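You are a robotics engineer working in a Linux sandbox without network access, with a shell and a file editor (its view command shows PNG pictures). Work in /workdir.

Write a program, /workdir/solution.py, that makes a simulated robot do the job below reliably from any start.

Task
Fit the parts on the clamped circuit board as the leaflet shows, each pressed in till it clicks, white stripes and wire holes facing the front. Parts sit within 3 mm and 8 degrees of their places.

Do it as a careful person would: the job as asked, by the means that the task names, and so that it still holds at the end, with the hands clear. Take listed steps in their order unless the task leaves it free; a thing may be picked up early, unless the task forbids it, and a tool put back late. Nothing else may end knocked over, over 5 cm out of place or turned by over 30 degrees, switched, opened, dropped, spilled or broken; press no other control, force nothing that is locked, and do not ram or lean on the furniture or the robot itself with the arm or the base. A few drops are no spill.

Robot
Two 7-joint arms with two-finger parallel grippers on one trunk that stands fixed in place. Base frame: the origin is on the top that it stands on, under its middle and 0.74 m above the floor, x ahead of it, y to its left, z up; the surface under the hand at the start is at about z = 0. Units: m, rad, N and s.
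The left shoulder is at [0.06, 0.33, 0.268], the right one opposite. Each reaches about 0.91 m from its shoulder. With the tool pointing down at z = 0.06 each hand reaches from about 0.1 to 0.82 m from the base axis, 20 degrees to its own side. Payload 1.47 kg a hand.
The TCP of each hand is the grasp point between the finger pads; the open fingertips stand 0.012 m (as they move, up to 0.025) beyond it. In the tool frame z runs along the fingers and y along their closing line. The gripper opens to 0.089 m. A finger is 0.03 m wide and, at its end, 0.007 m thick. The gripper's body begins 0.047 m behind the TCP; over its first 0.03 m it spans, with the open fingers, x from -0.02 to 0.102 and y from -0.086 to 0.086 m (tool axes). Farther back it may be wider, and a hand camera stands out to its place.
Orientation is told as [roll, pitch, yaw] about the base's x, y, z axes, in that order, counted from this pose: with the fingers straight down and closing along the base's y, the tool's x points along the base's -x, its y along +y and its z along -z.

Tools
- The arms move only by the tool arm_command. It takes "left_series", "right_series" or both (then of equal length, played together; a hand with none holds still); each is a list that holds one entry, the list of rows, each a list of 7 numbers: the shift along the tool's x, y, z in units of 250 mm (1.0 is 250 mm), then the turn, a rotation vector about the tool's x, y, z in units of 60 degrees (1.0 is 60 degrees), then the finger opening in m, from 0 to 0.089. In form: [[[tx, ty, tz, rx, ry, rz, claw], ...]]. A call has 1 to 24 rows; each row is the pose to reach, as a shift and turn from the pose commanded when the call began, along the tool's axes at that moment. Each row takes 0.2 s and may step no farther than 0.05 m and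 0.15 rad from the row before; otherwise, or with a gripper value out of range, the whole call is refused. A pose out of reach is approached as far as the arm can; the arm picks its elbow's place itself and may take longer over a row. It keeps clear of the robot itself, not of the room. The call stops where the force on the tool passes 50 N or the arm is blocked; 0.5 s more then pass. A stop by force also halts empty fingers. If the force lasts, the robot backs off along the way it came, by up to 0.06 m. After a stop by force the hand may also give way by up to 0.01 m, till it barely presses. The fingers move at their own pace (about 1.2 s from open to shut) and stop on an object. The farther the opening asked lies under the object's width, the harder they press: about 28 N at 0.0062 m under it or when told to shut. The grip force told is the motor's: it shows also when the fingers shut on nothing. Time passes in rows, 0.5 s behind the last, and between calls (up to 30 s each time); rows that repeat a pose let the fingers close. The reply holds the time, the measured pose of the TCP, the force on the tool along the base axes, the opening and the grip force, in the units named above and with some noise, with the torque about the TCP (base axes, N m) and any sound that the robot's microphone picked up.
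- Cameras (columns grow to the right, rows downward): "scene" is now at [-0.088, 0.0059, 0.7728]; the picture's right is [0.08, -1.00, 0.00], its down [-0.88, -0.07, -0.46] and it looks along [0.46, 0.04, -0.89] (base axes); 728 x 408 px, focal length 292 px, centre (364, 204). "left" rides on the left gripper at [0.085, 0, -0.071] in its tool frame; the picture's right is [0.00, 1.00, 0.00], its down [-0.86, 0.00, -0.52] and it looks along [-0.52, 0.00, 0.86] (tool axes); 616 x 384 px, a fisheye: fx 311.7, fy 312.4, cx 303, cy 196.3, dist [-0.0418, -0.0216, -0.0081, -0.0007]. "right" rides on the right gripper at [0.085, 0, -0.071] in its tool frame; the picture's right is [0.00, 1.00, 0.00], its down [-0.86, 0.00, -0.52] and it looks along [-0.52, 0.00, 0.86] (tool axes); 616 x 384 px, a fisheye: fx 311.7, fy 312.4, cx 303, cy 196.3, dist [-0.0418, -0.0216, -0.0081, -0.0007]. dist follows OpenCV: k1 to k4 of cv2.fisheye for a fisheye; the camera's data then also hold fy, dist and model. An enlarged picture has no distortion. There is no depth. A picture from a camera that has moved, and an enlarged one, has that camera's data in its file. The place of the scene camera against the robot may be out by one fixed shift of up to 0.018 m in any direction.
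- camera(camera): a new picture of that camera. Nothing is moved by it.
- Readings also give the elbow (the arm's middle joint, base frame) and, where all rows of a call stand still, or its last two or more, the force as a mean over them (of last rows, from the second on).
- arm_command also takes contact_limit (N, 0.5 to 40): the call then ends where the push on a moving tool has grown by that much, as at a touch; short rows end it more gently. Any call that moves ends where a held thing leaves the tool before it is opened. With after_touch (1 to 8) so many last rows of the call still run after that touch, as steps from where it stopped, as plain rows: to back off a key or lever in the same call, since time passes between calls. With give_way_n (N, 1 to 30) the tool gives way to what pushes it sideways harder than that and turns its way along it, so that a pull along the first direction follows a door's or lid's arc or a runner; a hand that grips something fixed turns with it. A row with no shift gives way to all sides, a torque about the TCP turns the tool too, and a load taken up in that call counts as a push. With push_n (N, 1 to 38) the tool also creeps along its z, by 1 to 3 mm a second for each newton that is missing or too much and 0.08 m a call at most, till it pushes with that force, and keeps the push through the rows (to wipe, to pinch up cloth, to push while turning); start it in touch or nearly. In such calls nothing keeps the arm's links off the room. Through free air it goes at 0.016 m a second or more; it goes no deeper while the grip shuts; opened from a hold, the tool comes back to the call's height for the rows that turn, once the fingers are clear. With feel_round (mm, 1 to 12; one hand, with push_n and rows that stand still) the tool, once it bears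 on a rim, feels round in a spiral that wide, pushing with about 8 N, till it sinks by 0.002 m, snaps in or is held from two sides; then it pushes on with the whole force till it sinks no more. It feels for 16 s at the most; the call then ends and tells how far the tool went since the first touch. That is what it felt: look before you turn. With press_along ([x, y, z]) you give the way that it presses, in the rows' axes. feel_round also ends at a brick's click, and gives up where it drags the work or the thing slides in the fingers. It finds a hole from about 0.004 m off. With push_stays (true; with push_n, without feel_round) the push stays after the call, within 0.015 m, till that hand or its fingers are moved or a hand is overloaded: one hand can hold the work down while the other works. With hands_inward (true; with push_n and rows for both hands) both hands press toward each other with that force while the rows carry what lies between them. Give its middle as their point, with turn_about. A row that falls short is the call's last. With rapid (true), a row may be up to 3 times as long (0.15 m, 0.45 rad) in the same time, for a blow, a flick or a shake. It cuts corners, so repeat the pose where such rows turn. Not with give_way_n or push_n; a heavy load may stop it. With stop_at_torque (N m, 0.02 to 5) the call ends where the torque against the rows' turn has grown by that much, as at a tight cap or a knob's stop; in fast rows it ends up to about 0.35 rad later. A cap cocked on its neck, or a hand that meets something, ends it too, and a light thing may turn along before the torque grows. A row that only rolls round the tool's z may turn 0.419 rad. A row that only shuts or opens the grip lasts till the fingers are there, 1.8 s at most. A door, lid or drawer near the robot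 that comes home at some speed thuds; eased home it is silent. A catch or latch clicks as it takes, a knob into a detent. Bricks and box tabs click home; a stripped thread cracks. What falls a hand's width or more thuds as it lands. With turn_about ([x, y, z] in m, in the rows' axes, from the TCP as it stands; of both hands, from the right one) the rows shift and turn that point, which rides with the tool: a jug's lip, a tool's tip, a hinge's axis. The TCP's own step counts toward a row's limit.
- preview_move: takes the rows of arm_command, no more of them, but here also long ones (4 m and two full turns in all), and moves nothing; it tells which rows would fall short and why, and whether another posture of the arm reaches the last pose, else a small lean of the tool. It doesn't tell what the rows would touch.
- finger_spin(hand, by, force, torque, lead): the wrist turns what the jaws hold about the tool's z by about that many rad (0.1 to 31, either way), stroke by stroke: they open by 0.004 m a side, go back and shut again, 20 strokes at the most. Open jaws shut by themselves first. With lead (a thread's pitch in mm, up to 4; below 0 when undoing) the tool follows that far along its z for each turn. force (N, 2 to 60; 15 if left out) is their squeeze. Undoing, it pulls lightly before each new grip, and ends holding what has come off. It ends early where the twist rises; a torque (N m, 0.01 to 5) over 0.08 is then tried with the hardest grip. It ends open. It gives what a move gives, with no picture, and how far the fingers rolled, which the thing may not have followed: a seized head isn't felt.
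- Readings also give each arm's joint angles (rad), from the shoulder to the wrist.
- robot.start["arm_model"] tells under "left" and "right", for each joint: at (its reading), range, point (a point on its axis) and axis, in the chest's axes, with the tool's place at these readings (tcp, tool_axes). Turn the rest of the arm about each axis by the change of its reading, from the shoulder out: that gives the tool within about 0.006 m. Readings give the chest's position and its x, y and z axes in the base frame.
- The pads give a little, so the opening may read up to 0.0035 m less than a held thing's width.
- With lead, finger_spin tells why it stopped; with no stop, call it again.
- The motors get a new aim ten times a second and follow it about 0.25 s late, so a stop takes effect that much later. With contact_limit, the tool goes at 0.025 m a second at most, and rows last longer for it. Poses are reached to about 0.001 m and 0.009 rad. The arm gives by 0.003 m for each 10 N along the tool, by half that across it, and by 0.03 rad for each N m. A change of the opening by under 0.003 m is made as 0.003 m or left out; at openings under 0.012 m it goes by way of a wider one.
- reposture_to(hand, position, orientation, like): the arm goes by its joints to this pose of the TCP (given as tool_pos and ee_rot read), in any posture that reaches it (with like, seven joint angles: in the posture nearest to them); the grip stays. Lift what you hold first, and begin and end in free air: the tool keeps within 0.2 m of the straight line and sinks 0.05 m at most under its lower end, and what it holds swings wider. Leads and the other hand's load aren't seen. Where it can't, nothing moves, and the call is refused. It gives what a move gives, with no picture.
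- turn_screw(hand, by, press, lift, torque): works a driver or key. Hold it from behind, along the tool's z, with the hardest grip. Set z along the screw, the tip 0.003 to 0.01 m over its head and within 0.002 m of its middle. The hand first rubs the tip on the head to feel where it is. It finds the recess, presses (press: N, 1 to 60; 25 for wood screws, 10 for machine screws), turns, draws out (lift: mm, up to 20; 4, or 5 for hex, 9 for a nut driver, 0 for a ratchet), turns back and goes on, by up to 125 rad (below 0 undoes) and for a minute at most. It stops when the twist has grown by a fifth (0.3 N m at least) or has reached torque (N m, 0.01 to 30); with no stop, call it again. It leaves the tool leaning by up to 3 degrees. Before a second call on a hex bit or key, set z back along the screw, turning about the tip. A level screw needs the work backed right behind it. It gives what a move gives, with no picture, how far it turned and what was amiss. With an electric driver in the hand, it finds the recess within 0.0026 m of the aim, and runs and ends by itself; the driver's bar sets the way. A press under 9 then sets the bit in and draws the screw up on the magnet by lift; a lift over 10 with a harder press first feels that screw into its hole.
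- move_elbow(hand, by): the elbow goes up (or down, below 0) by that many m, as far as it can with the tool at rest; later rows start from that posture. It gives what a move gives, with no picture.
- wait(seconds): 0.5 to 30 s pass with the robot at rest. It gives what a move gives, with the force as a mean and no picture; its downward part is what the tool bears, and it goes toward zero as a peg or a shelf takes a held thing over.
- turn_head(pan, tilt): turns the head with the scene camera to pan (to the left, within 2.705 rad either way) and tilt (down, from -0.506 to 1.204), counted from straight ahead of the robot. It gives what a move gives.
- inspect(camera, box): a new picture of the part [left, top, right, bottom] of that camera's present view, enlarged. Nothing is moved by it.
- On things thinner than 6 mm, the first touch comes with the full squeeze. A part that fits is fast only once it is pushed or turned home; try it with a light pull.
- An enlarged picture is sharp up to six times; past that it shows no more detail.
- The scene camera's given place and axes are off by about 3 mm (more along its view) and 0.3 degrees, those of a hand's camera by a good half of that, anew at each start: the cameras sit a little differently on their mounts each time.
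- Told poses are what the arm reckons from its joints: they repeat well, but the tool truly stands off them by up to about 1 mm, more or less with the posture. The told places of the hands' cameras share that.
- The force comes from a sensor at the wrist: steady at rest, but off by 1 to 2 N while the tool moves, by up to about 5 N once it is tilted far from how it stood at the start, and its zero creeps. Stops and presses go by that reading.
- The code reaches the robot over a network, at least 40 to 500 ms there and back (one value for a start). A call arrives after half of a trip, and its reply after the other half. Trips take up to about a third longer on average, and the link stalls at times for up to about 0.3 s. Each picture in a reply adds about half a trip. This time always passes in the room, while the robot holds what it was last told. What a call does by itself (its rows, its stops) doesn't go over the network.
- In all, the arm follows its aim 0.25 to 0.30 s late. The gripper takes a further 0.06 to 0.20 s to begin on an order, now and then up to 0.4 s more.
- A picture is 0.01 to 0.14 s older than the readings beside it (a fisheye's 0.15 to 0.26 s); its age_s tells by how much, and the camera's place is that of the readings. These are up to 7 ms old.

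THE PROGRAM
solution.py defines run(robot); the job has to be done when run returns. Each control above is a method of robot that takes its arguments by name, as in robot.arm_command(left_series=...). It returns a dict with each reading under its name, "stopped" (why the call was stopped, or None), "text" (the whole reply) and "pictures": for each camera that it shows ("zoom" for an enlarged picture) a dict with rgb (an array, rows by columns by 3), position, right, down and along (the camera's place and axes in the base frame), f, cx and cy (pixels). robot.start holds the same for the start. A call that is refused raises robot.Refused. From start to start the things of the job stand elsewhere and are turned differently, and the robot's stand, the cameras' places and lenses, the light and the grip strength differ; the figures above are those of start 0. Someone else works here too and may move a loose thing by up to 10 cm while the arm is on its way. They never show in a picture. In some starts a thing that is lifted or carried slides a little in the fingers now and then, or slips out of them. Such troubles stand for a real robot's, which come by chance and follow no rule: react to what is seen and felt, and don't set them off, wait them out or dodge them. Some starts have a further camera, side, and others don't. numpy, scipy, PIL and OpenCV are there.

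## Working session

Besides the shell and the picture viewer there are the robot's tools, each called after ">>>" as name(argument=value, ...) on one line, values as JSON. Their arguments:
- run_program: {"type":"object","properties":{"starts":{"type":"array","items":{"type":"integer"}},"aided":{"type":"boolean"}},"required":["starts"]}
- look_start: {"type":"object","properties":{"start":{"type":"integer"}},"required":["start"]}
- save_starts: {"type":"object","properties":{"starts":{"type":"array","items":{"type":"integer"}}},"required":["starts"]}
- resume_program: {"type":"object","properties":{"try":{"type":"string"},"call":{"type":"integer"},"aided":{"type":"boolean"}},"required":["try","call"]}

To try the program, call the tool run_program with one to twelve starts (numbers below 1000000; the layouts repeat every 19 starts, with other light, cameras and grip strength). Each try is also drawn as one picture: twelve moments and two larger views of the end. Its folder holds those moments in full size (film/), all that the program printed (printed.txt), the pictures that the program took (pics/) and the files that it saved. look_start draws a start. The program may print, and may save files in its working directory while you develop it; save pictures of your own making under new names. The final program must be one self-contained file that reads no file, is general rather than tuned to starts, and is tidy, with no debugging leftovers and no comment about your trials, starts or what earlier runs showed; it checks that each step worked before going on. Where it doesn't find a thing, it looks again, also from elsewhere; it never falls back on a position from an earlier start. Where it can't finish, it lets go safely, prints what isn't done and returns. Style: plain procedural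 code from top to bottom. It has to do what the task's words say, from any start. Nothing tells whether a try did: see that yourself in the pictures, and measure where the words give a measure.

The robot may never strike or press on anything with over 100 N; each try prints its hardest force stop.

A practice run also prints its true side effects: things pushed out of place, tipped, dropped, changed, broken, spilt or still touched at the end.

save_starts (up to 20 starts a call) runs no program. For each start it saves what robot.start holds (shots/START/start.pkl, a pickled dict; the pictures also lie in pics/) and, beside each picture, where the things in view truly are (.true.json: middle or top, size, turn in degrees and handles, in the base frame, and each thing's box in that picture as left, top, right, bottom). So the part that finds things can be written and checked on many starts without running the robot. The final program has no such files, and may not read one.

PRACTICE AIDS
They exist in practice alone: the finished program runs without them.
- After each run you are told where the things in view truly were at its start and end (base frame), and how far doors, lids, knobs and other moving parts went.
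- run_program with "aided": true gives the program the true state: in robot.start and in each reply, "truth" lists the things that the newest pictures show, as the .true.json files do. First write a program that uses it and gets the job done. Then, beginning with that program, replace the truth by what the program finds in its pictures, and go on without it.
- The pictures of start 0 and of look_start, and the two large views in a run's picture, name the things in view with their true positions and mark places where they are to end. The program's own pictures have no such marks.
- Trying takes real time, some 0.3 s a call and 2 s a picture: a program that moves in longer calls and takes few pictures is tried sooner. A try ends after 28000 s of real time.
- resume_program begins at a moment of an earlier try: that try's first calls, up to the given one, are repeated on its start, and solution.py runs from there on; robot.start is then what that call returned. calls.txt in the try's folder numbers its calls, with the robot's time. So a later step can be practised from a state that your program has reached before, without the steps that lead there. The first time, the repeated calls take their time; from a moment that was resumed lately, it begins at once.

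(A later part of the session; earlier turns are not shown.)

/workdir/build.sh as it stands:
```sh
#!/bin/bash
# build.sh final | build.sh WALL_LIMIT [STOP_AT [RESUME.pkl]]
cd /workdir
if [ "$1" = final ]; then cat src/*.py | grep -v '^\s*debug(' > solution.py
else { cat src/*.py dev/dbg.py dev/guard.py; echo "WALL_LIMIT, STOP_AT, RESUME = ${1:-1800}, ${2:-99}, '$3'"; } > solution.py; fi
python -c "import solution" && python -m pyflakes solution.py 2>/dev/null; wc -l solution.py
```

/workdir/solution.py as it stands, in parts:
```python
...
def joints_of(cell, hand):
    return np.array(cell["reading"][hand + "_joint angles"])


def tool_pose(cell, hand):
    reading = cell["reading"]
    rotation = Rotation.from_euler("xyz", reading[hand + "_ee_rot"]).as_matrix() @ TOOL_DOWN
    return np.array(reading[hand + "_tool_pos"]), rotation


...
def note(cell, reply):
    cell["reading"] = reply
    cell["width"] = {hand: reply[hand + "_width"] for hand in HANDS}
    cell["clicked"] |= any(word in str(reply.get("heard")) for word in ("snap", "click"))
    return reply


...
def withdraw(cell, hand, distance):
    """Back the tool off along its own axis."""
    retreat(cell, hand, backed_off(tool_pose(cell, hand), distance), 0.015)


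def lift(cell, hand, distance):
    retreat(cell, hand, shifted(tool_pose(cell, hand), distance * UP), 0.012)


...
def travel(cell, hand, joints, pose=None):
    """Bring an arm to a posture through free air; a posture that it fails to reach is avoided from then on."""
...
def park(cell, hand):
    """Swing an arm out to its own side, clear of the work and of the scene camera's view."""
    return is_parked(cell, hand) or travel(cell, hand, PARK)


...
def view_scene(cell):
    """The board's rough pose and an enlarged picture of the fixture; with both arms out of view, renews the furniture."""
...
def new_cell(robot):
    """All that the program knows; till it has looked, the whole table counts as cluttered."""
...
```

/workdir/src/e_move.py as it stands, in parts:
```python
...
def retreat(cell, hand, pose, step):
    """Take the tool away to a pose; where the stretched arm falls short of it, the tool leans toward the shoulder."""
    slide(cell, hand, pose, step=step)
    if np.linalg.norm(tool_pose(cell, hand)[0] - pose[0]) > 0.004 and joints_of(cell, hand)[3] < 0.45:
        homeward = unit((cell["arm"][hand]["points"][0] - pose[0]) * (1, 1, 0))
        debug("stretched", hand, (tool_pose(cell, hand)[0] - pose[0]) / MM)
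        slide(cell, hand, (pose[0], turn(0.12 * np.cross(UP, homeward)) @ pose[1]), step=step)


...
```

>>> resume_program(try="057_start144", call=602, aided=true)

```text
start 144: the program ran to its end; ended at 1191 s after 46 calls; force stops 0; side effects: none; picture: runs/059_start144/film.png
truly, at the start (base frame, m): mains terminal middle [0.134, 0.18, 0.007], turned -98.0 degrees; film capacitor middle [0.279, -0.37, 0.02], turned -43.0 degrees; ring choke middle [0.39, 0.0, 0.015], turned -4.0 degrees; dimming module middle [0.235, -0.078, 0.008], turned -35.0 degrees; bulk capacitor middle [0.461, 0.033, 0.011], turned -28.0 degrees; bulk capacitor middle [0.18, 0.075, 0.011], turned 138.0 degrees; power transformer middle [0.446, -0.588, 0.017], turned 72.0 degrees; transistor cooler middle [0.346, 0.013, 0.011], turned -73.0 degrees; output capacitor middle [0.399, -0.291, 0.016], turned 174.0 degrees; output capacitor middle [0.248, -0.31, 0.008], turned -118.0 degrees; output terminal middle [0.244, -0.187, 0.007], turned 24.0 degrees; leaflet middle [0.627, -0.091, 0.133], turned -87.0 degrees; right kitting block middle [0.382, -0.444, 0.006], turned -88.0 degrees; left kitting block middle [0.37, 0.13, 0.006], turned -90.0 degrees; board carton middle [0.71, -0.65, 0.06], turned -86.0 degrees
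truly, at the end (base frame, m): mains terminal middle [0.346, -0.058, 0.03], turned -90.0 degrees; film capacitor middle [0.408, -0.058, 0.031], turned -90.0 degrees; ring choke middle [0.39, 0.0, 0.015], turned -4.0 degrees; dimming module middle [0.35, -0.104, 0.03], turned -90.0 degrees; bulk capacitor middle [0.461, 0.033, 0.011], turned -28.0 degrees; bulk capacitor middle [0.18, 0.075, 0.011], turned 138.0 degrees; power transformer middle [0.446, -0.588, 0.017], turned 72.0 degrees; transistor cooler middle [0.346, 0.013, 0.011], turned -73.0 degrees; output capacitor middle [0.523, -0.228, 0.008], turned -177.0 degrees; output capacitor middle [0.42, -0.246, 0.034], turned -90.0 degrees; output terminal middle [0.346, -0.246, 0.03], turned -90.0 degrees; right kitting block middle [0.382, -0.444, 0.006], turned -88.0 degrees
after withdraw [0.493 0.006 0.557] [ 1.482  0.159 -0.993  1.098  0.164  1.534  0.976]
['output capacitor']
```

```bash
cd /workdir; cut -c1-260 runs/059_start144/trace.txt | head -60; cut -c1-160 runs/059_start144/log.txt | head -40; sed -n 598,606p runs/057_start144/calls.txt; head -3 runs/059_start144/calls.txt; tail -2 runs/059_start144/calls.txt
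```

```text
1 w1 t1119.9 arm_command l3x[0.0, -0.0, -42.0, 0.0, 0.0, 0.0, 23.6] | l p[493.2, 5.8, 556.6] F[-0.1, 0.5, 0.4] w23.5 g0.0 
2 w1 t1121.3 arm_command l3x[4.4, 6.8, 23.3, 0.1, -0.1, 0.1, 23.6] | l p[506.8, -3.2, 538.6] F[0.7, -0.4, 0.7] w23.5 g0.2 
3 w2 t1123.1 arm_command l5x[-4.1, -6.8, 19.5, -0.2, 0.1, 0.0, 23.6] | l p[507.6, -3.5, 517.8] F[0.5, 0.3, 0.2] w23.5 g0.1 
4 w3 t1125.2 arm_command l1x[0.0, 0.0, 0.0, 0.0, 0.0, 0.0, 89.0] | l p[507.5, -3.6, 517.9] F[0.5, 0.5, 0.4] w88.4 g0.1 
5 w4 t1127.6 reposture_to | l p[554.9, 216.3, 441.1] F[0.7, 0.1, 0.8] w88.4 g0.0 
6 w6 t1131.0 reposture_to | l p[333.4, -109.4, 130.2] F[0.5, 0.3, 0.8] w88.4 g0.1 
7 w7 t1132.3 wait seconds=0.5 | l p[333.4, -109.4, 130.1] F[0.6, 0.2, 0.8] w88.4 g0.0 | r p[100.7, -661.1, 217.9] F[0.4, -0.7, -0.6] w29.6 g0.1 
8 w8 tNone inspect camera=left 
9 w8 t1134.3 arm_command l3x[-0.6, -89.3, 0.4, 0.2, 0.2, -0.0, 89.0] | l p[410.1, -65.1, 129.0] F[0.1, 0.3, 0.7] w88.4 g0.1 
10 w9 t1135.6 wait seconds=0.5 | l p[410.1, -64.2, 129.0] F[0.4, 0.5, 0.6] w88.4 g0.2 | r p[100.7, -661.1, 217.9] F[0.4, -0.4, -0.7] w29.6 g0.0 
11 w10 tNone inspect camera=left 
12 w12 t1138.4 arm_command r1x[0.0, 0.0, 0.0, 0.0, 0.0, 0.0, 89.0] | r p[100.7, -661.1, 217.8] F[0.3, -0.6, -0.6] w88.7 g0.0 
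13 w13 t1141.6 reposture_to | l p[481.5, 452.1, 230.3] F[0.5, 0.4, 0.1] w88.4 g0.0 
14 w15 t1144.8 reposture_to | l p[100.5, 661.1, 217.9] F[0.7, 0.4, 0.1] w88.4 g0.0 
15 w16 t1148.3 reposture_to | r p[428.7, -215.8, 129.2] F[0.4, -1.0, -0.6] w88.7 g0.1 
16 w17 t1149.6 wait seconds=0.5 | l p[100.5, 661.0, 217.9] F[0.6, 0.5, 0.1] w88.4 g0.1 | r p[428.7, -215.6, 129.1] F[0.5, -0.8, -0.9] w88.7 g0.1 
17 w18 tNone inspect camera=right 
18 w19 t1151.7 arm_command r3x[-0.2, -89.3, -0.1, -0.0, -0.1, -0.2, 89.0] | r p[351.8, -260.2, 129.3] F[0.2, -1.1, -0.8] w88.7 g0.0 
19 w19 t1153.0 wait seconds=0.5 | l p[100.5, 661.1, 217.9] F[0.6, 0.4, 0.1] w88.4 g0.0 | r p[351.8, -260.2, 129.2] F[0.3, -1.2, -0.9] w88.7 g0.0 
20 w20 tNone inspect camera=right 
21 w21 t1155.9 arm_command r1x[0.0, 0.0, 0.0, 0.0, 0.0, 0.0, 0.0] | r p[351.8, -260.2, 129.1] F[0.5, -0.8, -1.0] w0.0 g22.2 
22 w22 t1157.7 reposture_to | r p[385.0, -246.6, 118.5] F[-0.1, -0.1, -0.5] w0.0 g22.2 
23 w23 t1159.6 arm_command r1x[-0.0, 0.5, 15.2, -0.0, 0.1, -0.0, 0.0] | r p[384.9, -245.4, 103.0] F[0.3, -0.5, -0.3] w0.0 g22.0 
24 w24 t1161.0 arm_command r3x[-0.2, -0.7, 20.7, 0.0, -0.1, -0.2, 0.0] | r p[385.3, -246.3, 83.1] F[0.1, -0.3, -0.4] w0.0 g22.3 
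25 w24 t1162.5 arm_command r2x[0.1, 0.1, 2.0, 0.0, 0.0, 0.0, 0.0] | r p[385.1, -246.4, 80.9] F[0.3, -0.1, -0.6] w0.0 g21.9 
26 w25 t1163.7 arm_command r2x[0.0, 0.2, 2.0, 0.0, 0.0, 0.0, 0.0] | r p[385.2, -245.5, 78.9] F[-0.2, -0.4, -0.3] w0.0 g22.2 
27 w26 t1165.0 arm_command r2x[0.1, -0.3, 2.0, 0.0, 0.0, 0.0, 0.0] | r p[385.0, -246.5, 77.0] F[0.2, -0.3, -0.4] w0.0 g22.2 
28 w26 t1166.2 arm_command r2x[-0.0, 0.3, 2.0, 0.0, 0.0, 0.0, 0.0] | r p[385.4, -245.4, 74.7] F[0.3, -0.4, -0.3] w0.0 g22.0 
29 w27 t1167.4 arm_command r2x[0.2, -0.4, 2.0, 0.0, 0.0, 0.0, 0.0] | r p[385.1, -246.8, 72.8] F[0.6, -0.4, -0.5] w0.0 g22.3 
30 w27 t1168.7 arm_command r2x[0.0, 0.4, 2.0, 0.0, 0.0, 0.0, 0.0] | r p[385.1, -245.5, 70.4] F[0.3, -0.4, -0.5] w0.0 g21.8 
31 w28 t1169.9 arm_command r2x[-0.3, 0.5, 0.7, 0.0, 0.0, 0.0, 0.0] | r p[384.9, -245.6, 69.6] F[0.1, -0.4, -0.4] w0.0 g22.0 
32 w29 t1171.6 arm_command r4x[-0.0, 0.0, -45.0, 0.0, 0.0, 0.0, 0.0] | r p[385.5, -245.5, 115.5] F[0.2, -0.3, -0.6] w0.0 g22.1 
33 w30 t1174.2 arm_command r1x[0.0, 0.0, 0.0, 0.0, 0.0, 0.0, 89.0] | r p[385.5, -245.5, 115.1] F[0.4, -0.1, -0.5] w88.4 g0.0 
34 w31 t1176.1 reposture_to | r p[429.8, -95.7, 129.6] F[0.2, -0.9, -0.8] w88.4 g0.0 
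35 w32 t1177.4 wait seconds=0.5 | l p[100.5, 661.0, 217.9] F[0.7, 0.6, 0.1] w88.4 g0.2 | r p[429.8, -96.6, 129.4] F[0.2, -1.1, -0.8] w88.4 g0.1 
36 w33 tNone inspect camera=right 
37 w33 t1179.3 arm_command r3x[0.3, -90.6, 0.5, -0.2, 0.1, 0.0, 89.0] | r p[350.5, -141.5, 129.0] F[0.4, -1.0, -0.5] w88.4 g0.1 
38 w34 t1180.6 wait seconds=0.5 | l p[100.5, 661.0, 217.9] F[0.6, 0.6, 0.2] w88.4 g0.0 | r p[350.9, -141.3, 128.9] F[0.2, -1.0, -0.6] w88.4 g0.0 
39 w35 tNone inspect camera=right 
40 w36 t1183.1 reposture_to | r p[429.2, -215.0, 129.2] F[0.1, -0.9, -0.5] w88.4 g0.0 
41 w37 t1184.4 wait seconds=0.5 | l p[100.4, 661.1, 217.9] F[0.6, 0.5, 0.1] w88.4 g0.1 | r p[429.2, -215.0, 129.1] F[0.3, -0.7, -0.6] w88.4 g0.0 
42 w38 tNone inspect camera=right 
43 w38 t1186.3 arm_command r3x[-0.1, -90.0, -0.3, -0.0, 0.1, 0.0, 89.0] | r p[351.0, -259.9, 129.1] F[0.4, -0.6, -0.7] w88.4 g0.1 
44 w39 t1187.7 wait seconds=0.5 | l p[100.5, 661.0, 217.9] F[0.7, 0.5, 0.2] w88.4 g0.0 | r p[351.7, -259.6, 129.2] F[0.2, -0.7, -0.6] w88.4 g0.1 
45 w40 tNone inspect camera=right 
46 w41 t1191.0 reposture_to | r p[99.9, -661.0, 218.6] F[0.1, -0.4, -0.5] w88.4 g0.1 
11 closing mains terminal 51 [-0.797  0.422  0.189]
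11 closing dimming module 47 [-1.138  0.791 -0.025]
11 closing film capacitor 48 [-1.037  0.07  -0.033]
20 closing output terminal 35 [-0.535  0.012 -0.183]
20 closing output capacitor 35 [-0.689 -0.165 -0.265]
20 closing output capacitor -26 [-0.217  0.435 -0.17 ]
24 hop tips [0. 0. 0.]
25 step [ 0.1 -0.1  7.8] [ 0.  -0.3  7.6] [ 0.2  0.2 -0.2] False
26 step [0.1 0.1 5.8] [0.1 0.6 5.6] [-0.3 -0.1  0.1] False
27 step [-0.  -0.2  3.8] [-0.1 -0.4  3.7] [0.1 0.  0. ] False
28 step [0.  0.  1.8] [0.3 0.7 1.4] [ 0.2 -0.1  0.1] False
29 step [-0.2 -0.4 -0.2] [ 0.  -0.7 -0.5] [ 0.5 -0.1 -0.1] False
30 step [-0.2  0.1 -2.2] [ 0.   0.6 -2.9] [ 0.2 -0.1 -0.1] False
39 closing mains terminal 64 [-0.43  -0.084 -0.263]
39 closing dimming module 49 [-0.647  0.152 -0.27 ]
39 closing film capacitor 59 [-0.472 -0.303 -0.458]
45 closing output terminal 37 [-0.663 -0.05   0.057]
45 closing output capacitor 38 [-0.888 -0.271 -0.204]
45 closing output capacitor -26 [-0.431  0.343 -0.133]
598 1119.2 s arm_command
599 1120.5 s arm_command
600 1121.9 s arm_command
601 1123.7 s arm_command
602 1124.8 s arm_command
603 1127.1 s arm_command
604 1130.7 s reposture_to
605 1132.0 s wait
606 1132.3 s inspect
1 1.3 s turn_head
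2 2.8 s reposture_to
3 5.0 s reposture_to
647 1187.9 s inspect
648 1191.0 s reposture_to
```

```bash
cd /workdir; ./build.sh 4000; cat >> solution.py <<'EOF'

def _run(robot):
    cell = new_cell(robot)
    note(cell, cell["robot"].turn_head(pan=0.0, tilt=1.1))
    cell["board"], fixture = view_scene(cell)
    cell["low"] = []
    print(travel(cell, "left", np.array([1.098, 1.2, -0.052, 0.43, -0.021, 1.656, -0.29])))
    print("before", tool_pose(cell, "left")[0], joints_of(cell, "left"))
    withdraw(cell, "left", 0.045)
    print("after withdraw", tool_pose(cell, "left")[0], joints_of(cell, "left"))
    lift(cell, "left", 0.06)
    print("after lift", tool_pose(cell, "left")[0], joints_of(cell, "left"))
    print(park(cell, "left"))
EOF
```

```text
2279 solution.py
```

>>> run_program(starts=[144], aided=true)

```text
start 144: the program ran to its end; ended at 38 s after 18 calls; force stops 0; side effects: none; picture: runs/060_start144/film.png
truly, at the start (base frame, m): mains terminal middle [0.134, 0.18, 0.007], turned -98.0 degrees; film capacitor middle [0.279, -0.37, 0.02], turned -43.0 degrees; ring choke middle [0.39, 0.0, 0.015], turned -4.0 degrees; dimming module middle [0.235, -0.078, 0.008], turned -35.0 degrees; bulk capacitor middle [0.461, 0.033, 0.011], turned -28.0 degrees; bulk capacitor middle [0.18, 0.075, 0.011], turned 138.0 degrees; power transformer middle [0.446, -0.588, 0.017], turned 72.0 degrees; transistor cooler middle [0.346, 0.013, 0.011], turned -73.0 degrees; output capacitor middle [0.399, -0.291, 0.016], turned 174.0 degrees; output capacitor middle [0.248, -0.31, 0.008], turned -118.0 degrees; output terminal middle [0.244, -0.187, 0.007], turned 24.0 degrees; leaflet middle [0.627, -0.091, 0.133], turned -87.0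 degrees; right kitting block middle [0.382, -0.444, 0.006], turned -88.0 degrees; left kitting block middle [0.37, 0.13, 0.006], turned -90.0 degrees; board carton middle [0.71, -0.65, 0.06], turned -86.0 degrees
truly, at the end (base frame, m): mains terminal middle [0.134, 0.18, 0.007], turned -98.0 degrees; film capacitor middle [0.279, -0.37, 0.02], turned -43.0 degrees; ring choke middle [0.39, 0.0, 0.015], turned -4.0 degrees; dimming module middle [0.235, -0.078, 0.008], turned -35.0 degrees; bulk capacitor middle [0.461, 0.033, 0.011], turned -28.0 degrees; bulk capacitor middle [0.18, 0.075, 0.011], turned 138.0 degrees; power transformer middle [0.446, -0.588, 0.017], turned 72.0 degrees; transistor cooler middle [0.346, 0.013, 0.011], turned -73.0 degrees; output capacitor middle [0.399, -0.291, 0.016], turned 174.0 degrees; output capacitor middle [0.248, -0.31, 0.008], turned -118.0 degrees; output terminal middle [0.244, -0.187, 0.007], turned 24.0 degrees; right kitting block middle [0.382, -0.444, 0.006], turned -88.0 degrees
True
before [ 0.392 -0.261  0.128] [ 1.093  1.134 -0.03   0.55  -0.042  1.597 -0.283]
after withdraw [ 0.39  -0.261  0.134] [ 1.094  1.136 -0.03   0.529 -0.042  1.618 -0.281]
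after lift [ 0.39  -0.261  0.193] [ 1.119  0.857 -0.063  0.88  -0.028  1.429 -0.279]
True
```

```bash
cd /workdir; tail -14 solution.py > /tmp/hook.py; sed -i 's/joints_of(cell, hand)\[3\] < 0.45/joints_of(cell, hand)[3] < 0.8/' src/e_move.py; ./build.sh 4000; cat /tmp/hook.py >> solution.py; python -c "import solution"; tail -16 solution.py | head -5
```

```text
2279 solution.py
    except _Abort as e: print('ABORTED', e)
WALL_LIMIT, STOP_AT, RESUME = 4000, 99, ''
WALL_LIMIT, STOP_AT, RESUME = 4000, 99, ''

def _run(robot):
```

>>> run_program(starts=[144], aided=true)

```text
start 144: the program ran to its end; ended at 35 s after 18 calls; force stops 0; side effects: none; picture: runs/061_start144/film.png
truly, at the start (base frame, m): mains terminal middle [0.134, 0.18, 0.007], turned -98.0 degrees; film capacitor middle [0.279, -0.37, 0.02], turned -43.0 degrees; ring choke middle [0.39, 0.0, 0.015], turned -4.0 degrees; dimming module middle [0.235, -0.078, 0.008], turned -35.0 degrees; bulk capacitor middle [0.461, 0.033, 0.011], turned -28.0 degrees; bulk capacitor middle [0.18, 0.075, 0.011], turned 138.0 degrees; power transformer middle [0.446, -0.588, 0.017], turned 72.0 degrees; transistor cooler middle [0.346, 0.013, 0.011], turned -73.0 degrees; output capacitor middle [0.399, -0.291, 0.016], turned 174.0 degrees; output capacitor middle [0.248, -0.31, 0.008], turned -118.0 degrees; output terminal middle [0.244, -0.187, 0.007], turned 24.0 degrees; leaflet middle [0.627, -0.091, 0.133], turned -87.0 degrees; right kitting block middle [0.382, -0.444, 0.006], turned -88.0 degrees; left kitting block middle [0.37, 0.13, 0.006], turned -90.0 degrees; board carton middle [0.71, -0.65, 0.06], turned -86.0 degrees
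truly, at the end (base frame, m): mains terminal middle [0.134, 0.18, 0.007], turned -98.0 degrees; film capacitor middle [0.279, -0.37, 0.02], turned -43.0 degrees; ring choke middle [0.39, 0.0, 0.015], turned -4.0 degrees; dimming module middle [0.235, -0.078, 0.008], turned -35.0 degrees; bulk capacitor middle [0.461, 0.033, 0.011], turned -28.0 degrees; bulk capacitor middle [0.18, 0.075, 0.011], turned 138.0 degrees; power transformer middle [0.446, -0.588, 0.017], turned 72.0 degrees; transistor cooler middle [0.346, 0.013, 0.011], turned -73.0 degrees; output capacitor middle [0.399, -0.291, 0.016], turned 174.0 degrees; output capacitor middle [0.248, -0.31, 0.008], turned -118.0 degrees; output terminal middle [0.244, -0.187, 0.007], turned 24.0 degrees; right kitting block middle [0.382, -0.444, 0.006], turned -88.0 degrees
True
before [ 0.392 -0.262  0.128] [ 1.091  1.215 -0.019  0.403 -0.054  1.669 -0.284]
after withdraw [ 0.392 -0.268  0.172] [ 1.117  0.92  -0.061  0.826 -0.024  1.428 -0.278]
after lift [ 0.391 -0.267  0.233] [ 1.107  1.005 -0.056  0.501 -0.024  1.66  -0.286]
True
```

```bash
cd /workdir; mkdir -p keep/src062; cp src/* keep/src062/ 2>/dev/null; ./build.sh 4000
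```

```text
2279 solution.py
```

>>> run_program(starts=[157,163,145,146,147,155,152,150,151,154,156,158])

```text
start 157: the program ran to its end; ended at 1747 s after 974 calls; force stops 0; side effects: none; picture: runs/062_start157/film.png
truly, at the start (base frame, m): mains terminal middle [0.133, 0.23, 0.007], turned -90.0 degrees; film capacitor middle [0.053, -0.22, 0.006], turned -92.0 degrees; ring choke middle [0.361, 0.231, 0.013], turned 32.0 degrees; dimming module middle [0.239, -0.31, 0.008], turned 51.0 degrees; bulk capacitor middle [0.407, 0.314, 0.011], turned -170.0 degrees; bulk capacitor middle [0.135, 0.102, 0.011], turned -9.0 degrees; power transformer middle [0.317, -0.061, 0.019], turned 136.0 degrees; transistor cooler middle [0.413, 0.444, 0.008], turned -151.0 degrees; output capacitor middle [0.393, -0.248, 0.008], turned -109.0 degrees; output capacitor middle [0.41, 0.088, 0.008], turned -173.0 degrees; output terminal middle [0.371, 0.129, 0.007], turned -39.0 degrees; leaflet middle [0.556, 0.166, 0.133], turned -92.0 degrees; left kitting block middle [0.27, 0.38, 0.006], turned -90.0 degrees; right kitting block middle [0.27, -0.18, 0.006], turned -90.0 degrees; emptied bin middle [0.605, 0.62, 0.038], turned -93.0 degrees
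truly, at the end (base frame, m): mains terminal middle [0.246, 0.192, 0.03], turned -90.0 degrees; film capacitor middle [0.308, 0.192, 0.031], turned -90.0 degrees; ring choke middle [0.308, 0.146, 0.035], turned 90.0 degrees; dimming module middle [0.25, 0.146, 0.03], turned -90.0 degrees; bulk capacitor middle [0.252, 0.102, 0.039], turned -90.0 degrees; bulk capacitor middle [0.31, 0.102, 0.039], turned -90.0 degrees; power transformer middle [0.306, 0.053, 0.036], turned -90.0 degrees; transistor cooler middle [0.246, 0.053, 0.036], turned -90.0 degrees; output capacitor middle [0.284, 0.004, 0.034], turned -90.0 degrees; output capacitor middle [0.32, 0.004, 0.034], turned -90.0 degrees; output terminal middle [0.246, 0.004, 0.03], turned -90.0 degrees; left kitting block middle [0.27, 0.38, 0.006], turned -90.0 degrees
All parts are fitted and clicked home.

start 163: the program ran to its end; ended at 1292 s after 801 calls; force stops 0; side effects: none; picture: runs/062_start163/film.png
truly, at the start (base frame, m): mains terminal middle [0.134, 0.18, 0.007], turned -98.0 degrees; film capacitor middle [0.279, -0.37, 0.02], turned -43.0 degrees; ring choke middle [0.39, 0.0, 0.015], turned -4.0 degrees; dimming module middle [0.235, -0.078, 0.008], turned -35.0 degrees; bulk capacitor middle [0.461, 0.033, 0.011], turned -28.0 degrees; bulk capacitor middle [0.18, 0.075, 0.011], turned 138.0 degrees; power transformer middle [0.446, -0.588, 0.017], turned 72.0 degrees; transistor cooler middle [0.346, 0.013, 0.011], turned -73.0 degrees; output capacitor middle [0.399, -0.292, 0.016], turned 174.0 degrees; output capacitor middle [0.248, -0.31, 0.008], turned -118.0 degrees; output terminal middle [0.244, -0.187, 0.007], turned 23.0 degrees; right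 kitting block middle [0.382, -0.444, 0.006], turned -88.0 degrees; left kitting block middle [0.37, 0.13, 0.006], turned -90.0 degrees; leaflet middle [0.627, -0.091, 0.133], turned -87.0 degrees; board carton middle [0.71, -0.65, 0.06], turned -86.0 degrees
truly, at the end (base frame, m): mains terminal middle [0.346, -0.058, 0.03], turned -90.0 degrees; film capacitor middle [0.408, -0.058, 0.031], turned -90.0 degrees; ring choke middle [0.408, -0.104, 0.035], turned -90.0 degrees; dimming module middle [0.35, -0.104, 0.03], turned -90.0 degrees; bulk capacitor middle [0.352, -0.148, 0.039], turned -90.0 degrees; bulk capacitor middle [0.41, -0.148, 0.039], turned -90.0 degrees; power transformer middle [0.406, -0.197, 0.036], turned -90.0 degrees; transistor cooler middle [0.346, -0.197, 0.036], turned -90.0 degrees; output capacitor middle [0.384, -0.246, 0.034], turned -90.0 degrees; output capacitor middle [0.42, -0.246, 0.034], turned -90.0 degrees; output terminal middle [0.346, -0.246, 0.03], turned -90.0 degrees; right kitting block middle [0.376, -0.449, 0.006], turned -88.0 degrees
All parts are fitted and clicked home.

start 145: the program ran to its end; ended at 1368 s after 773 calls; force stops 0; side effects: none; picture: runs/062_start145/film.png
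truly, at the start (base frame, m): mains terminal middle [0.169, 0.231, 0.007], turned 120.0 degrees; film capacitor middle [0.279, 0.095, 0.006], turned -147.0 degrees; ring choke middle [0.19, 0.371, 0.009], turned -152.0 degrees; dimming module middle [0.331, 0.006, 0.016], turned -109.0 degrees; bulk capacitor middle [0.509, 0.157, 0.011], turned 49.0 degrees; bulk capacitor middle [0.516, 0.291, 0.011], turned 50.0 degrees; power transformer middle [0.457, -0.285, 0.017], turned -64.0 degrees; transistor cooler middle [0.218, 0.17, 0.008], turned 30.0 degrees; output capacitor middle [0.527, -0.083, 0.008], turned 43.0 degrees; output capacitor middle [0.486, -0.229, 0.008], turned 36.0 degrees; output terminal middle [0.192, 0.031, 0.007], turned -127.0 degrees; right kitting block middle [0.37, -0.13, 0.006], turned -90.0 degrees; leaflet middle [0.665, 0.154, 0.133], turned -89.0 degrees; left kitting block middle [0.37, 0.43, 0.006], turned -90.0 degrees; board carton middle [0.71, -0.35, 0.06], turned -86.0 degrees
truly, at the end (base frame, m): mains terminal middle [0.346, 0.242, 0.03], turned -90.0 degrees; film capacitor middle [0.408, 0.242, 0.031], turned -90.0 degrees; ring choke middle [0.408, 0.196, 0.035], turned -90.0 degrees; dimming module middle [0.35, 0.196, 0.03], turned -90.0 degrees; bulk capacitor middle [0.352, 0.152, 0.039], turned -90.0 degrees; bulk capacitor middle [0.41, 0.152, 0.039], turned -90.0 degrees; power transformer middle [0.406, 0.103, 0.036], turned -90.0 degrees; transistor cooler middle [0.346, 0.103, 0.036], turned -90.0 degrees; output capacitor middle [0.384, 0.054, 0.034], turned -90.0 degrees; output capacitor middle [0.42, 0.054, 0.034], turned -90.0 degrees; output terminal middle [0.346, 0.054, 0.03], turned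 -90.0 degrees; left kitting block middle [0.37, 0.43, 0.006], turned -90.0 degrees
All parts are fitted and clicked home.

start 146: the program ran to its end; ended at 1315 s after 847 calls; force stops 0; side effects: none; picture: runs/062_start146/film.png
truly, at the start (base frame, m): mains terminal middle [0.45, 0.017, 0.007], turned -57.0 degrees; film capacitor middle [0.466, -0.282, 0.006], turned 161.0 degrees; ring choke middle [0.431, 0.455, 0.009], turned -58.0 degrees; dimming module middle [0.18, -0.099, 0.008], turned 38.0 degrees; bulk capacitor middle [0.465, 0.17, 0.011], turned 136.0 degrees; bulk capacitor middle [0.118, 0.166, 0.011], turned -40.0 degrees; power transformer middle [0.162, -0.337, 0.017], turned -49.0 degrees; transistor cooler middle [0.189, 0.04, 0.008], turned -178.0 degrees; output capacitor middle [0.219, -0.012, 0.008], turned 70.0 degrees; output capacitor middle [0.231, -0.324, 0.008], turned -39.0 degrees; output terminal middle [0.497, -0.15, 0.007], turned -76.0 degrees; board carton middle [0.66, -0.45, 0.06], turned -86.0 degrees; leaflet middle [0.609, 0.114, 0.133], turned -91.0 degrees; left kitting block middle [0.32, 0.33, 0.006], turned -90.0 degrees; right kitting block middle [0.32, -0.23, 0.006], turned -90.0 degrees
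truly, at the end (base frame, m): mains terminal middle [0.296, 0.142, 0.03], turned -90.0 degrees; film capacitor middle [0.358, 0.142, 0.031], turned -90.0 degrees; ring choke middle [0.358, 0.096, 0.035], turned -90.0 degrees; dimming module middle [0.3, 0.096, 0.03], turned -90.0 degrees; bulk capacitor middle [0.36, 0.052, 0.039], turned -90.0 degrees; bulk capacitor middle [0.302, 0.052, 0.039], turned -90.0 degrees; power transformer middle [0.356, 0.003, 0.036], turned -90.0 degrees; transistor cooler middle [0.296, 0.003, 0.036], turned -90.0 degrees; output capacitor middle [0.334, -0.046, 0.034], turned -90.0 degrees; output capacitor middle [0.37, -0.046, 0.034], turned -90.0 degrees; output terminal middle [0.296, -0.046, 0.03], turned -91.0 degrees
All parts are fitted and clicked home.

start 147: the program ran to its end; ended at 1549 s after 848 calls; force stops 0; side effects: none; picture: runs/062_start147/film.png
truly, at the start (base frame, m): mains terminal middle [0.459, 0.027, 0.007], turned 168.0 degrees; film capacitor middle [0.469, -0.323, 0.006], turned -26.0 degrees; ring choke middle [0.389, 0.019, 0.013], turned -159.0 degrees; dimming module middle [0.413, -0.348, 0.012], turned -179.0 degrees; bulk capacitor middle [0.312, 0.284, 0.011], turned -118.0 degrees; bulk capacitor middle [0.095, 0.163, 0.011], turned -52.0 degrees; power transformer middle [0.212, -0.207, 0.017], turned 26.0 degrees; transistor cooler middle [0.248, -0.099, 0.008], turned 95.0 degrees; output capacitor middle [0.242, -0.327, 0.008], turned -95.0 degrees; output capacitor middle [0.408, -0.568, 0.008], turned -23.0 degrees; output terminal middle [0.199, -0.464, 0.007], turned 132.0 degrees; leaflet middle [0.617, -0.144, 0.133], turned -93.0 degrees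; left kitting block middle [0.37, 0.13, 0.006], turned -90.0 degrees; right kitting block middle [0.37, -0.432, 0.006], turned -90.0 degrees
truly, at the end (base frame, m): mains terminal middle [0.346, -0.058, 0.03], turned -90.0 degrees; film capacitor middle [0.408, -0.058, 0.031], turned -90.0 degrees; ring choke middle [0.408, -0.104, 0.035], turned -90.0 degrees; dimming module middle [0.35, -0.104, 0.03], turned -90.0 degrees; bulk capacitor middle [0.352, -0.148, 0.039], turned -90.0 degrees; bulk capacitor middle [0.41, -0.148, 0.039], turned -90.0 degrees; power transformer middle [0.406, -0.197, 0.036], turned -90.0 degrees; transistor cooler middle [0.346, -0.197, 0.036], turned -91.0 degrees; output capacitor middle [0.384, -0.246, 0.034], turned -90.0 degrees; output capacitor middle [0.42, -0.246, 0.034], turned -90.0 degrees; output terminal middle [0.346, -0.246, 0.03], turned -90.0 degrees; right kitting block middle [0.37, -0.433, 0.006], turned -90.0 degrees
All parts are fitted and clicked home.

start 155: the program ran to its end; ended at 1291 s after 759 calls; force stops 0; side effects: none; picture: runs/062_start155/film.png
truly, at the start (base frame, m): mains terminal middle [0.162, 0.021, 0.007], turned 16.0 degrees; film capacitor middle [0.258, -0.473, 0.006], turned -115.0 degrees; ring choke middle [0.416, 0.283, 0.009], turned -41.0 degrees; dimming module middle [0.496, -0.363, 0.008], turned 7.0 degrees; bulk capacitor middle [0.119, -0.07, 0.011], turned 144.0 degrees; bulk capacitor middle [0.391, 0.084, 0.011], turned 2.0 degrees; power transformer middle [0.394, -0.204, 0.017], turned 34.0 degrees; transistor cooler middle [0.397, -0.072, 0.008], turned -86.0 degrees; output capacitor middle [0.156, -0.054, 0.008],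 turned -177.0 degrees; output capacitor middle [0.364, -0.153, 0.008], turned 130.0 degrees; output terminal middle [0.319, -0.46, 0.007], turned 47.0 degrees; leaflet middle [0.548, 0.0, 0.133], turned -86.0 degrees; board carton middle [0.61, -0.55, 0.06], turned -86.0 degrees; right kitting block middle [0.27, -0.33, 0.006], turned -90.0 degrees; left kitting block middle [0.27, 0.23, 0.006], turned -90.0 degrees
truly, at the end (base frame, m): mains terminal middle [0.246, 0.042, 0.03], turned -90.0 degrees; film capacitor middle [0.308, 0.042, 0.031], turned -90.0 degrees; ring choke middle [0.308, -0.004, 0.035], turned -89.0 degrees; dimming module middle [0.25, -0.004, 0.03], turned -90.0 degrees; bulk capacitor middle [0.252, -0.048, 0.039], turned -90.0 degrees; bulk capacitor middle [0.31, -0.048, 0.039], turned -90.0 degrees; power transformer middle [0.306, -0.097, 0.036], turned -90.0 degrees; transistor cooler middle [0.246, -0.097, 0.036], turned -91.0 degrees; output capacitor middle [0.284, -0.146, 0.034], turned -90.0 degrees; output capacitor middle [0.32, -0.145, 0.034], turned -90.0 degrees; output terminal middle [0.246, -0.146, 0.03], turned -90.0 degrees; right kitting block middle [0.27, -0.33, 0.006], turned -90.0 degrees
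All parts are fitted and clicked home.

start 152: the program ran to its end; ended at 1150 s after 745 calls; force stops 0; side effects: none; picture: runs/062_start152/film.png
truly, at the start (base frame, m): mains terminal middle [0.511, 0.345, 0.007], turned -59.0 degrees; film capacitor middle [0.534, -0.359, 0.006], turned -132.0 degrees; ring choke middle [0.269, 0.161, 0.009], turned -43.0 degrees; dimming module middle [0.147, -0.123, 0.008], turned 166.0 degrees; bulk capacitor middle [0.241, 0.293, 0.011], turned -129.0 degrees; bulk capacitor middle [0.29, 0.419, 0.011], turned 179.0 degrees; power transformer middle [0.5, -0.077, 0.017], turned -163.0 degrees; transistor cooler middle [0.433, 0.161, 0.012], turned 123.0 degrees; output capacitor middle [0.201, -0.2, 0.008], turned -145.0 degrees; output capacitor middle [0.25, -0.146, 0.008], turned 36.0 degrees; output terminal middle [0.498, -0.132, 0.007], turned -88.0 degrees; left kitting block middle [0.37, 0.28, 0.006], turned -90.0 degrees; right kitting block middle [0.37, -0.28, 0.006], turned -90.0 degrees; leaflet middle [0.656, -0.072, 0.133], turned -85.0 degrees
truly, at the end (base frame, m): mains terminal middle [0.346, 0.092, 0.03], turned -90.0 degrees; film capacitor middle [0.408, 0.092, 0.031], turned -90.0 degrees; ring choke middle [0.408, 0.046, 0.035], turned -90.0 degrees; dimming module middle [0.35, 0.046, 0.03], turned -90.0 degrees; bulk capacitor middle [0.352, 0.002, 0.039], turned -90.0 degrees; bulk capacitor middle [0.41, 0.002, 0.039], turned -90.0 degrees; power transformer middle [0.406, -0.047, 0.036], turned -90.0 degrees; transistor cooler middle [0.346, -0.047, 0.036], turned -89.0 degrees; output capacitor middle [0.384, -0.096, 0.034], turned -90.0 degrees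; output capacitor middle [0.42, -0.096, 0.034], turned -90.0 degrees; output terminal middle [0.346, -0.096, 0.03], turned -90.0 degrees
All parts are fitted and clicked home.

start 150: the program ran to its end; ended at 1079 s after 719 calls; force stops 0; side effects: none; picture: runs/062_start150/film.png
truly, at the start (base frame, m): mains terminal middle [0.56, 0.398, 0.007], turned -86.0 degrees; film capacitor middle [0.38, -0.3, 0.006], turned -32.0 degrees; ring choke middle [0.191, 0.453, 0.009], turned -129.0 degrees; dimming module middle [0.259, 0.066, 0.008], turned 82.0 degrees; bulk capacitor middle [0.261, 0.132, 0.011], turned -173.0 degrees; bulk capacitor middle [0.49, 0.382, 0.014], turned 1.0 degrees; power transformer middle [0.255, -0.328, 0.017], turned -114.0 degrees; transistor cooler middle [0.449, 0.265, 0.01], turned 162.0 degrees; output capacitor middle [0.266, 0.025, 0.008], turned 31.0 degrees; output capacitor middle [0.485, -0.053, 0.008], turned 137.0 degrees; output terminal middle [0.233, -0.064, 0.007], turned -74.0 degrees; right kitting block middle [0.37, -0.18, 0.006], turned -90.0 degrees; leaflet middle [0.628, 0.096, 0.133], turned -91.0 degrees; left kitting block middle [0.37, 0.38, 0.006], turned -90.0 degrees
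truly, at the end (base frame, m): mains terminal middle [0.346, 0.192, 0.03], turned -89.0 degrees; film capacitor middle [0.408, 0.192, 0.031], turned -90.0 degrees; ring choke middle [0.408, 0.146, 0.035], turned -90.0 degrees; dimming module middle [0.35, 0.146, 0.03], turned -90.0 degrees; bulk capacitor middle [0.352, 0.102, 0.039], turned -90.0 degrees; bulk capacitor middle [0.41, 0.102, 0.039], turned -90.0 degrees; power transformer middle [0.406, 0.053, 0.036], turned -90.0 degrees; transistor cooler middle [0.346, 0.053, 0.036], turned -90.0 degrees; output capacitor middle [0.384, 0.004, 0.034], turned -90.0 degrees; output capacitor middle [0.42, 0.004, 0.034], turned -90.0 degrees; output terminal middle [0.346, 0.004, 0.03], turned -90.0 degrees; left kitting block middle [0.37, 0.38, 0.006], turned -90.0 degrees
All parts are fitted and clicked home.

start 151: the program ran to its end; ended at 1084 s after 718 calls; force stops 0; side effects: none; picture: runs/062_start151/film.png
truly, at the start (base frame, m): mains terminal middle [0.388, 0.371, 0.007], turned 21.0 degrees; film capacitor middle [0.278, -0.034, 0.006], turned 166.0 degrees; ring choke middle [0.484, 0.059, 0.009], turned -72.0 degrees; dimming module middle [0.105, -0.191, 0.008], turned -52.0 degrees; bulk capacitor middle [0.22, -0.011, 0.011], turned -28.0 degrees; bulk capacitor middle [0.224, 0.221, 0.011], turned 90.0 degrees; power transformer middle [0.185, -0.421, 0.017], turned -60.0 degrees; transistor cooler middle [0.132, 0.191, 0.008], turned 160.0 degrees; output capacitor middle [0.51, -0.295, 0.008], turned 68.0 degrees; output capacitor middle [0.284, -0.139, 0.008], turned 73.0 degrees; output terminal middle [0.498, -0.166, 0.007], turned -37.0 degrees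; right kitting block middle [0.37, -0.33, 0.006], turned -90.0 degrees; left kitting block middle [0.37, 0.23, 0.006], turned -90.0 degrees; leaflet middle [0.649, -0.008, 0.133], turned -88.0 degrees; board carton middle [0.71, -0.55, 0.06], turned -86.0 degrees
truly, at the end (base frame, m): mains terminal middle [0.346, 0.042, 0.03], turned -90.0 degrees; film capacitor middle [0.408, 0.042, 0.031], turned -90.0 degrees; ring choke middle [0.408, -0.004, 0.035], turned -90.0 degrees; dimming module middle [0.35, -0.004, 0.03], turned -90.0 degrees; bulk capacitor middle [0.41, -0.048, 0.039], turned -90.0 degrees; bulk capacitor middle [0.352, -0.048, 0.039], turned -90.0 degrees; power transformer middle [0.406, -0.097, 0.036], turned -90.0 degrees; transistor cooler middle [0.346, -0.097, 0.036], turned -89.0 degrees; output capacitor middle [0.384, -0.146, 0.034], turned -90.0 degrees; output capacitor middle [0.42, -0.146, 0.034], turned -90.0 degrees; output terminal middle [0.346, -0.146, 0.03], turned -90.0 degrees
All parts are fitted and clicked home.

start 154: the program ran to its end; ended at 1292 s after 873 calls; force stops 0; side effects: none; picture: runs/062_start154/film.png
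truly, at the start (base frame, m): mains terminal middle [0.51, -0.059, 0.007], turned -55.0 degrees; film capacitor middle [0.507, -0.334, 0.006], turned -115.0 degrees; ring choke middle [0.13, 0.078, 0.009], turned -132.0 degrees; dimming module middle [0.138, -0.467, 0.008], turned -36.0 degrees; bulk capacitor middle [0.512, -0.13, 0.011], turned 99.0 degrees; bulk capacitor middle [0.379, 0.259, 0.011], turned -88.0 degrees; power transformer middle [0.628, -0.439, 0.017], turned -133.0 degrees; transistor cooler middle [0.489, 0.001, 0.008], turned 108.0 degrees; output capacitor middle [0.336, -0.523, 0.008], turned 145.0 degrees; output capacitor middle [0.212, -0.223, 0.008], turned 46.0 degrees; output terminal middle [0.267, -0.162, 0.007], turned 49.0 degrees; leaflet middle [0.674, -0.111, 0.133], turned -100.0 degrees; left kitting block middle [0.37, 0.13, 0.006], turned -90.0 degrees; right kitting block middle [0.37, -0.43, 0.006], turned -90.0 degrees; board carton middle [0.71, -0.65, 0.06], turned -86.0 degrees
truly, at the end (base frame, m): mains terminal middle [0.346, -0.058, 0.03], turned -90.0 degrees; film capacitor middle [0.408, -0.058, 0.031], turned -90.0 degrees; ring choke middle [0.408, -0.104, 0.035], turned -90.0 degrees; dimming module middle [0.35, -0.104, 0.03], turned -90.0 degrees; bulk capacitor middle [0.352, -0.148, 0.039], turned -90.0 degrees; bulk capacitor middle [0.41, -0.147, 0.039], turned -90.0 degrees; power transformer middle [0.406, -0.197, 0.036], turned -90.0 degrees; transistor cooler middle [0.346, -0.197, 0.036], turned -89.0 degrees; output capacitor middle [0.42, -0.246, 0.034], turned -90.0 degrees; output capacitor middle [0.384, -0.246, 0.034], turned -90.0 degrees; output terminal middle [0.346, -0.246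, 0.03], turned -90.0 degrees; right kitting block middle [0.37, -0.43, 0.006], turned -90.0 degrees
All parts are fitted and clicked home.

start 156: the program ran to its end; ended at 1344 s after 781 calls; force stops 0; side effects: none; picture: runs/062_start156/film.png
truly, at the start (base frame, m): mains terminal middle [0.281, 0.133, 0.007], turned -177.0 degrees; film capacitor middle [0.284, 0.068, 0.006], turned 100.0 degrees; ring choke middle [0.198, 0.268, 0.009], turned 132.0 degrees; dimming module middle [0.118, -0.091, 0.008], turned 124.0 degrees; bulk capacitor middle [0.532, 0.426, 0.011], turned 139.0 degrees; bulk capacitor middle [0.13, 0.419, 0.011], turned 6.0 degrees; power transformer middle [0.226, 0.074, 0.017], turned 63.0 degrees; transistor cooler middle [0.208, 0.185, 0.008], turned -162.0 degrees; output capacitor middle [0.509, -0.239, 0.008], turned -41.0 degrees; output capacitor middle [0.249, -0.219, 0.008], turned 78.0 degrees; output terminal middle [0.491, -0.026, 0.007], turned 46.0 degrees; left kitting block middle [0.37, 0.43, 0.006], turned -90.0 degrees; right kitting block middle [0.37, -0.13, 0.006], turned -90.0 degrees; leaflet middle [0.675, 0.153, 0.133], turned -95.0 degrees
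truly, at the end (base frame, m): mains terminal middle [0.346, 0.242, 0.03], turned -90.0 degrees; film capacitor middle [0.408, 0.242, 0.031], turned -90.0 degrees; ring choke middle [0.408, 0.196, 0.035], turned -90.0 degrees; dimming module middle [0.35, 0.196, 0.03], turned -90.0 degrees; bulk capacitor middle [0.352, 0.152, 0.039], turned -90.0 degrees; bulk capacitor middle [0.41, 0.152, 0.039], turned -90.0 degrees; power transformer middle [0.406, 0.103, 0.036], turned -90.0 degrees; transistor cooler middle [0.346, 0.103, 0.036], turned -89.0 degrees; output capacitor middle [0.384, 0.054, 0.034], turned -90.0 degrees; output capacitor middle [0.42, 0.054, 0.034], turned -90.0 degrees; output terminal middle [0.346, 0.054, 0.03], turned -90.0 degrees; left kitting block middle [0.37, 0.43, 0.006], turned -90.0 degrees
All parts are fitted and clicked home.

start 158: the program ran to its end; ended at 1329 s after 803 calls; force stops 0; side effects: none; picture: runs/062_start158/film.png
truly, at the start (base frame, m): mains terminal middle [0.458, 0.03, 0.007], turned 93.0 degrees; film capacitor middle [0.45, -0.398, 0.006], turned -106.0 degrees; ring choke middle [0.391, 0.4, 0.015], turned -65.0 degrees; dimming module middle [0.28, -0.145, 0.016], turned 73.0 degrees; bulk capacitor middle [0.553, 0.156, 0.011], turned 91.0 degrees; bulk capacitor middle [0.406, 0.119, 0.017], turned 3.0 degrees; power transformer middle [0.471, -0.295, 0.017], turned 55.0 degrees; transistor cooler middle [0.431, 0.2, 0.008], turned 78.0 degrees; output capacitor middle [0.237, -0.386, 0.008], turned -28.0 degrees; output capacitor middle [0.201, -0.248, 0.008], turned -122.0 degrees; output terminal middle [0.188, -0.039, 0.007], turned -146.0 degrees; leaflet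 middle [0.613, -0.095, 0.133], turned -91.0 degrees; right kitting block middle [0.32, -0.267, 0.006], turned -87.0 degrees; left kitting block middle [0.298, 0.316, 0.006], turned -91.0 degrees; board carton middle [0.66, -0.5, 0.06], turned -86.0 degrees
truly, at the end (base frame, m): mains terminal middle [0.296, 0.092, 0.03], turned -90.0 degrees; film capacitor middle [0.358, 0.092, 0.031], turned -90.0 degrees; ring choke middle [0.358, 0.046, 0.035], turned -90.0 degrees; dimming module middle [0.3, 0.046, 0.03], turned -90.0 degrees; bulk capacitor middle [0.36, 0.002, 0.039], turned -90.0 degrees; bulk capacitor middle [0.302, 0.002, 0.039], turned -90.0 degrees; power transformer middle [0.356, -0.047, 0.036], turned -90.0 degrees; transistor cooler middle [0.296, -0.047, 0.036], turned -90.0 degrees; output capacitor middle [0.37, -0.096, 0.034], turned -90.0 degrees; output capacitor middle [0.334, -0.095, 0.034], turned -90.0 degrees; output terminal middle [0.296, -0.096, 0.03], turned -89.0 degrees
All parts are fitted and clicked home.
```

```bash
cd /workdir; diff -rq src keep/src062 | grep -v pycache; for d in runs/062_*; do echo "$(basename $d): lost $(grep -c ' LOST ' $d/log.txt) stretched $(grep -c ' stretched ' $d/log.txt) nopath $(grep -c ' no path ' $d/log.txt) noway $(grep -c ' no way ' $d/log.txt) refused $(grep -c ' refused ' $d/log.txt) tips $(grep -c 'hop tips' $d/log.txt) felt $(grep -c ' felt ' $d/log.txt) closing $(grep -c ' closing ' $d/log.txt) min $(grep ' closing ' $d/log.txt | sed -E 's/^[0-9]+ closing ([a-z ]+) (-?[0-9]+) .*/\2/' | sort -n | head -1) snaps $(grep -c 'HEARD.*snap' $d/trace.txt) thuds $(grep -c 'HEARD.*thud' $d/trace.txt)"; done
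```

```text
062_start145: lost 0 stretched 0 nopath 0 noway 0 refused 0 tips 0 felt 0 closing 11 min 26 snaps 11 thuds 0
062_start146: lost 1 stretched 0 nopath 0 noway 1 refused 3 tips 0 felt 0 closing 11 min 20 snaps 11 thuds 0
062_start147: lost 2 stretched 0 nopath 0 noway 0 refused 1 tips 0 felt 1 closing 11 min 24 snaps 11 thuds 0
062_start150: lost 0 stretched 0 nopath 0 noway 0 refused 0 tips 0 felt 0 closing 11 min 28 snaps 11 thuds 0
062_start151: lost 0 stretched 0 nopath 0 noway 0 refused 0 tips 0 felt 2 closing 11 min 27 snaps 11 thuds 0
062_start152: lost 1 stretched 0 nopath 0 noway 0 refused 1 tips 0 felt 1 closing 11 min 31 snaps 11 thuds 1
062_start154: lost 2 stretched 0 nopath 0 noway 1 refused 2 tips 0 felt 1 closing 11 min 21 snaps 11 thuds 0
062_start155: lost 0 stretched 0 nopath 0 noway 0 refused 0 tips 0 felt 0 closing 11 min 21 snaps 11 thuds 0
062_start156: lost 0 stretched 0 nopath 0 noway 0 refused 1 tips 0 felt 0 closing 11 min 19 snaps 11 thuds 0
062_start157: lost 2 stretched 0 nopath 0 noway 1 refused 0 tips 0 felt 0 closing 11 min 27 snaps 11 thuds 0
062_start158: lost 1 stretched 0 nopath 0 noway 0 refused 0 tips 0 felt 0 closing 11 min 15 snaps 11 thuds 0
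062_start163: lost 0 stretched 0 nopath 0 noway 0 refused 0 tips 0 felt 0 closing 11 min 31 snaps 11 thuds 0
```

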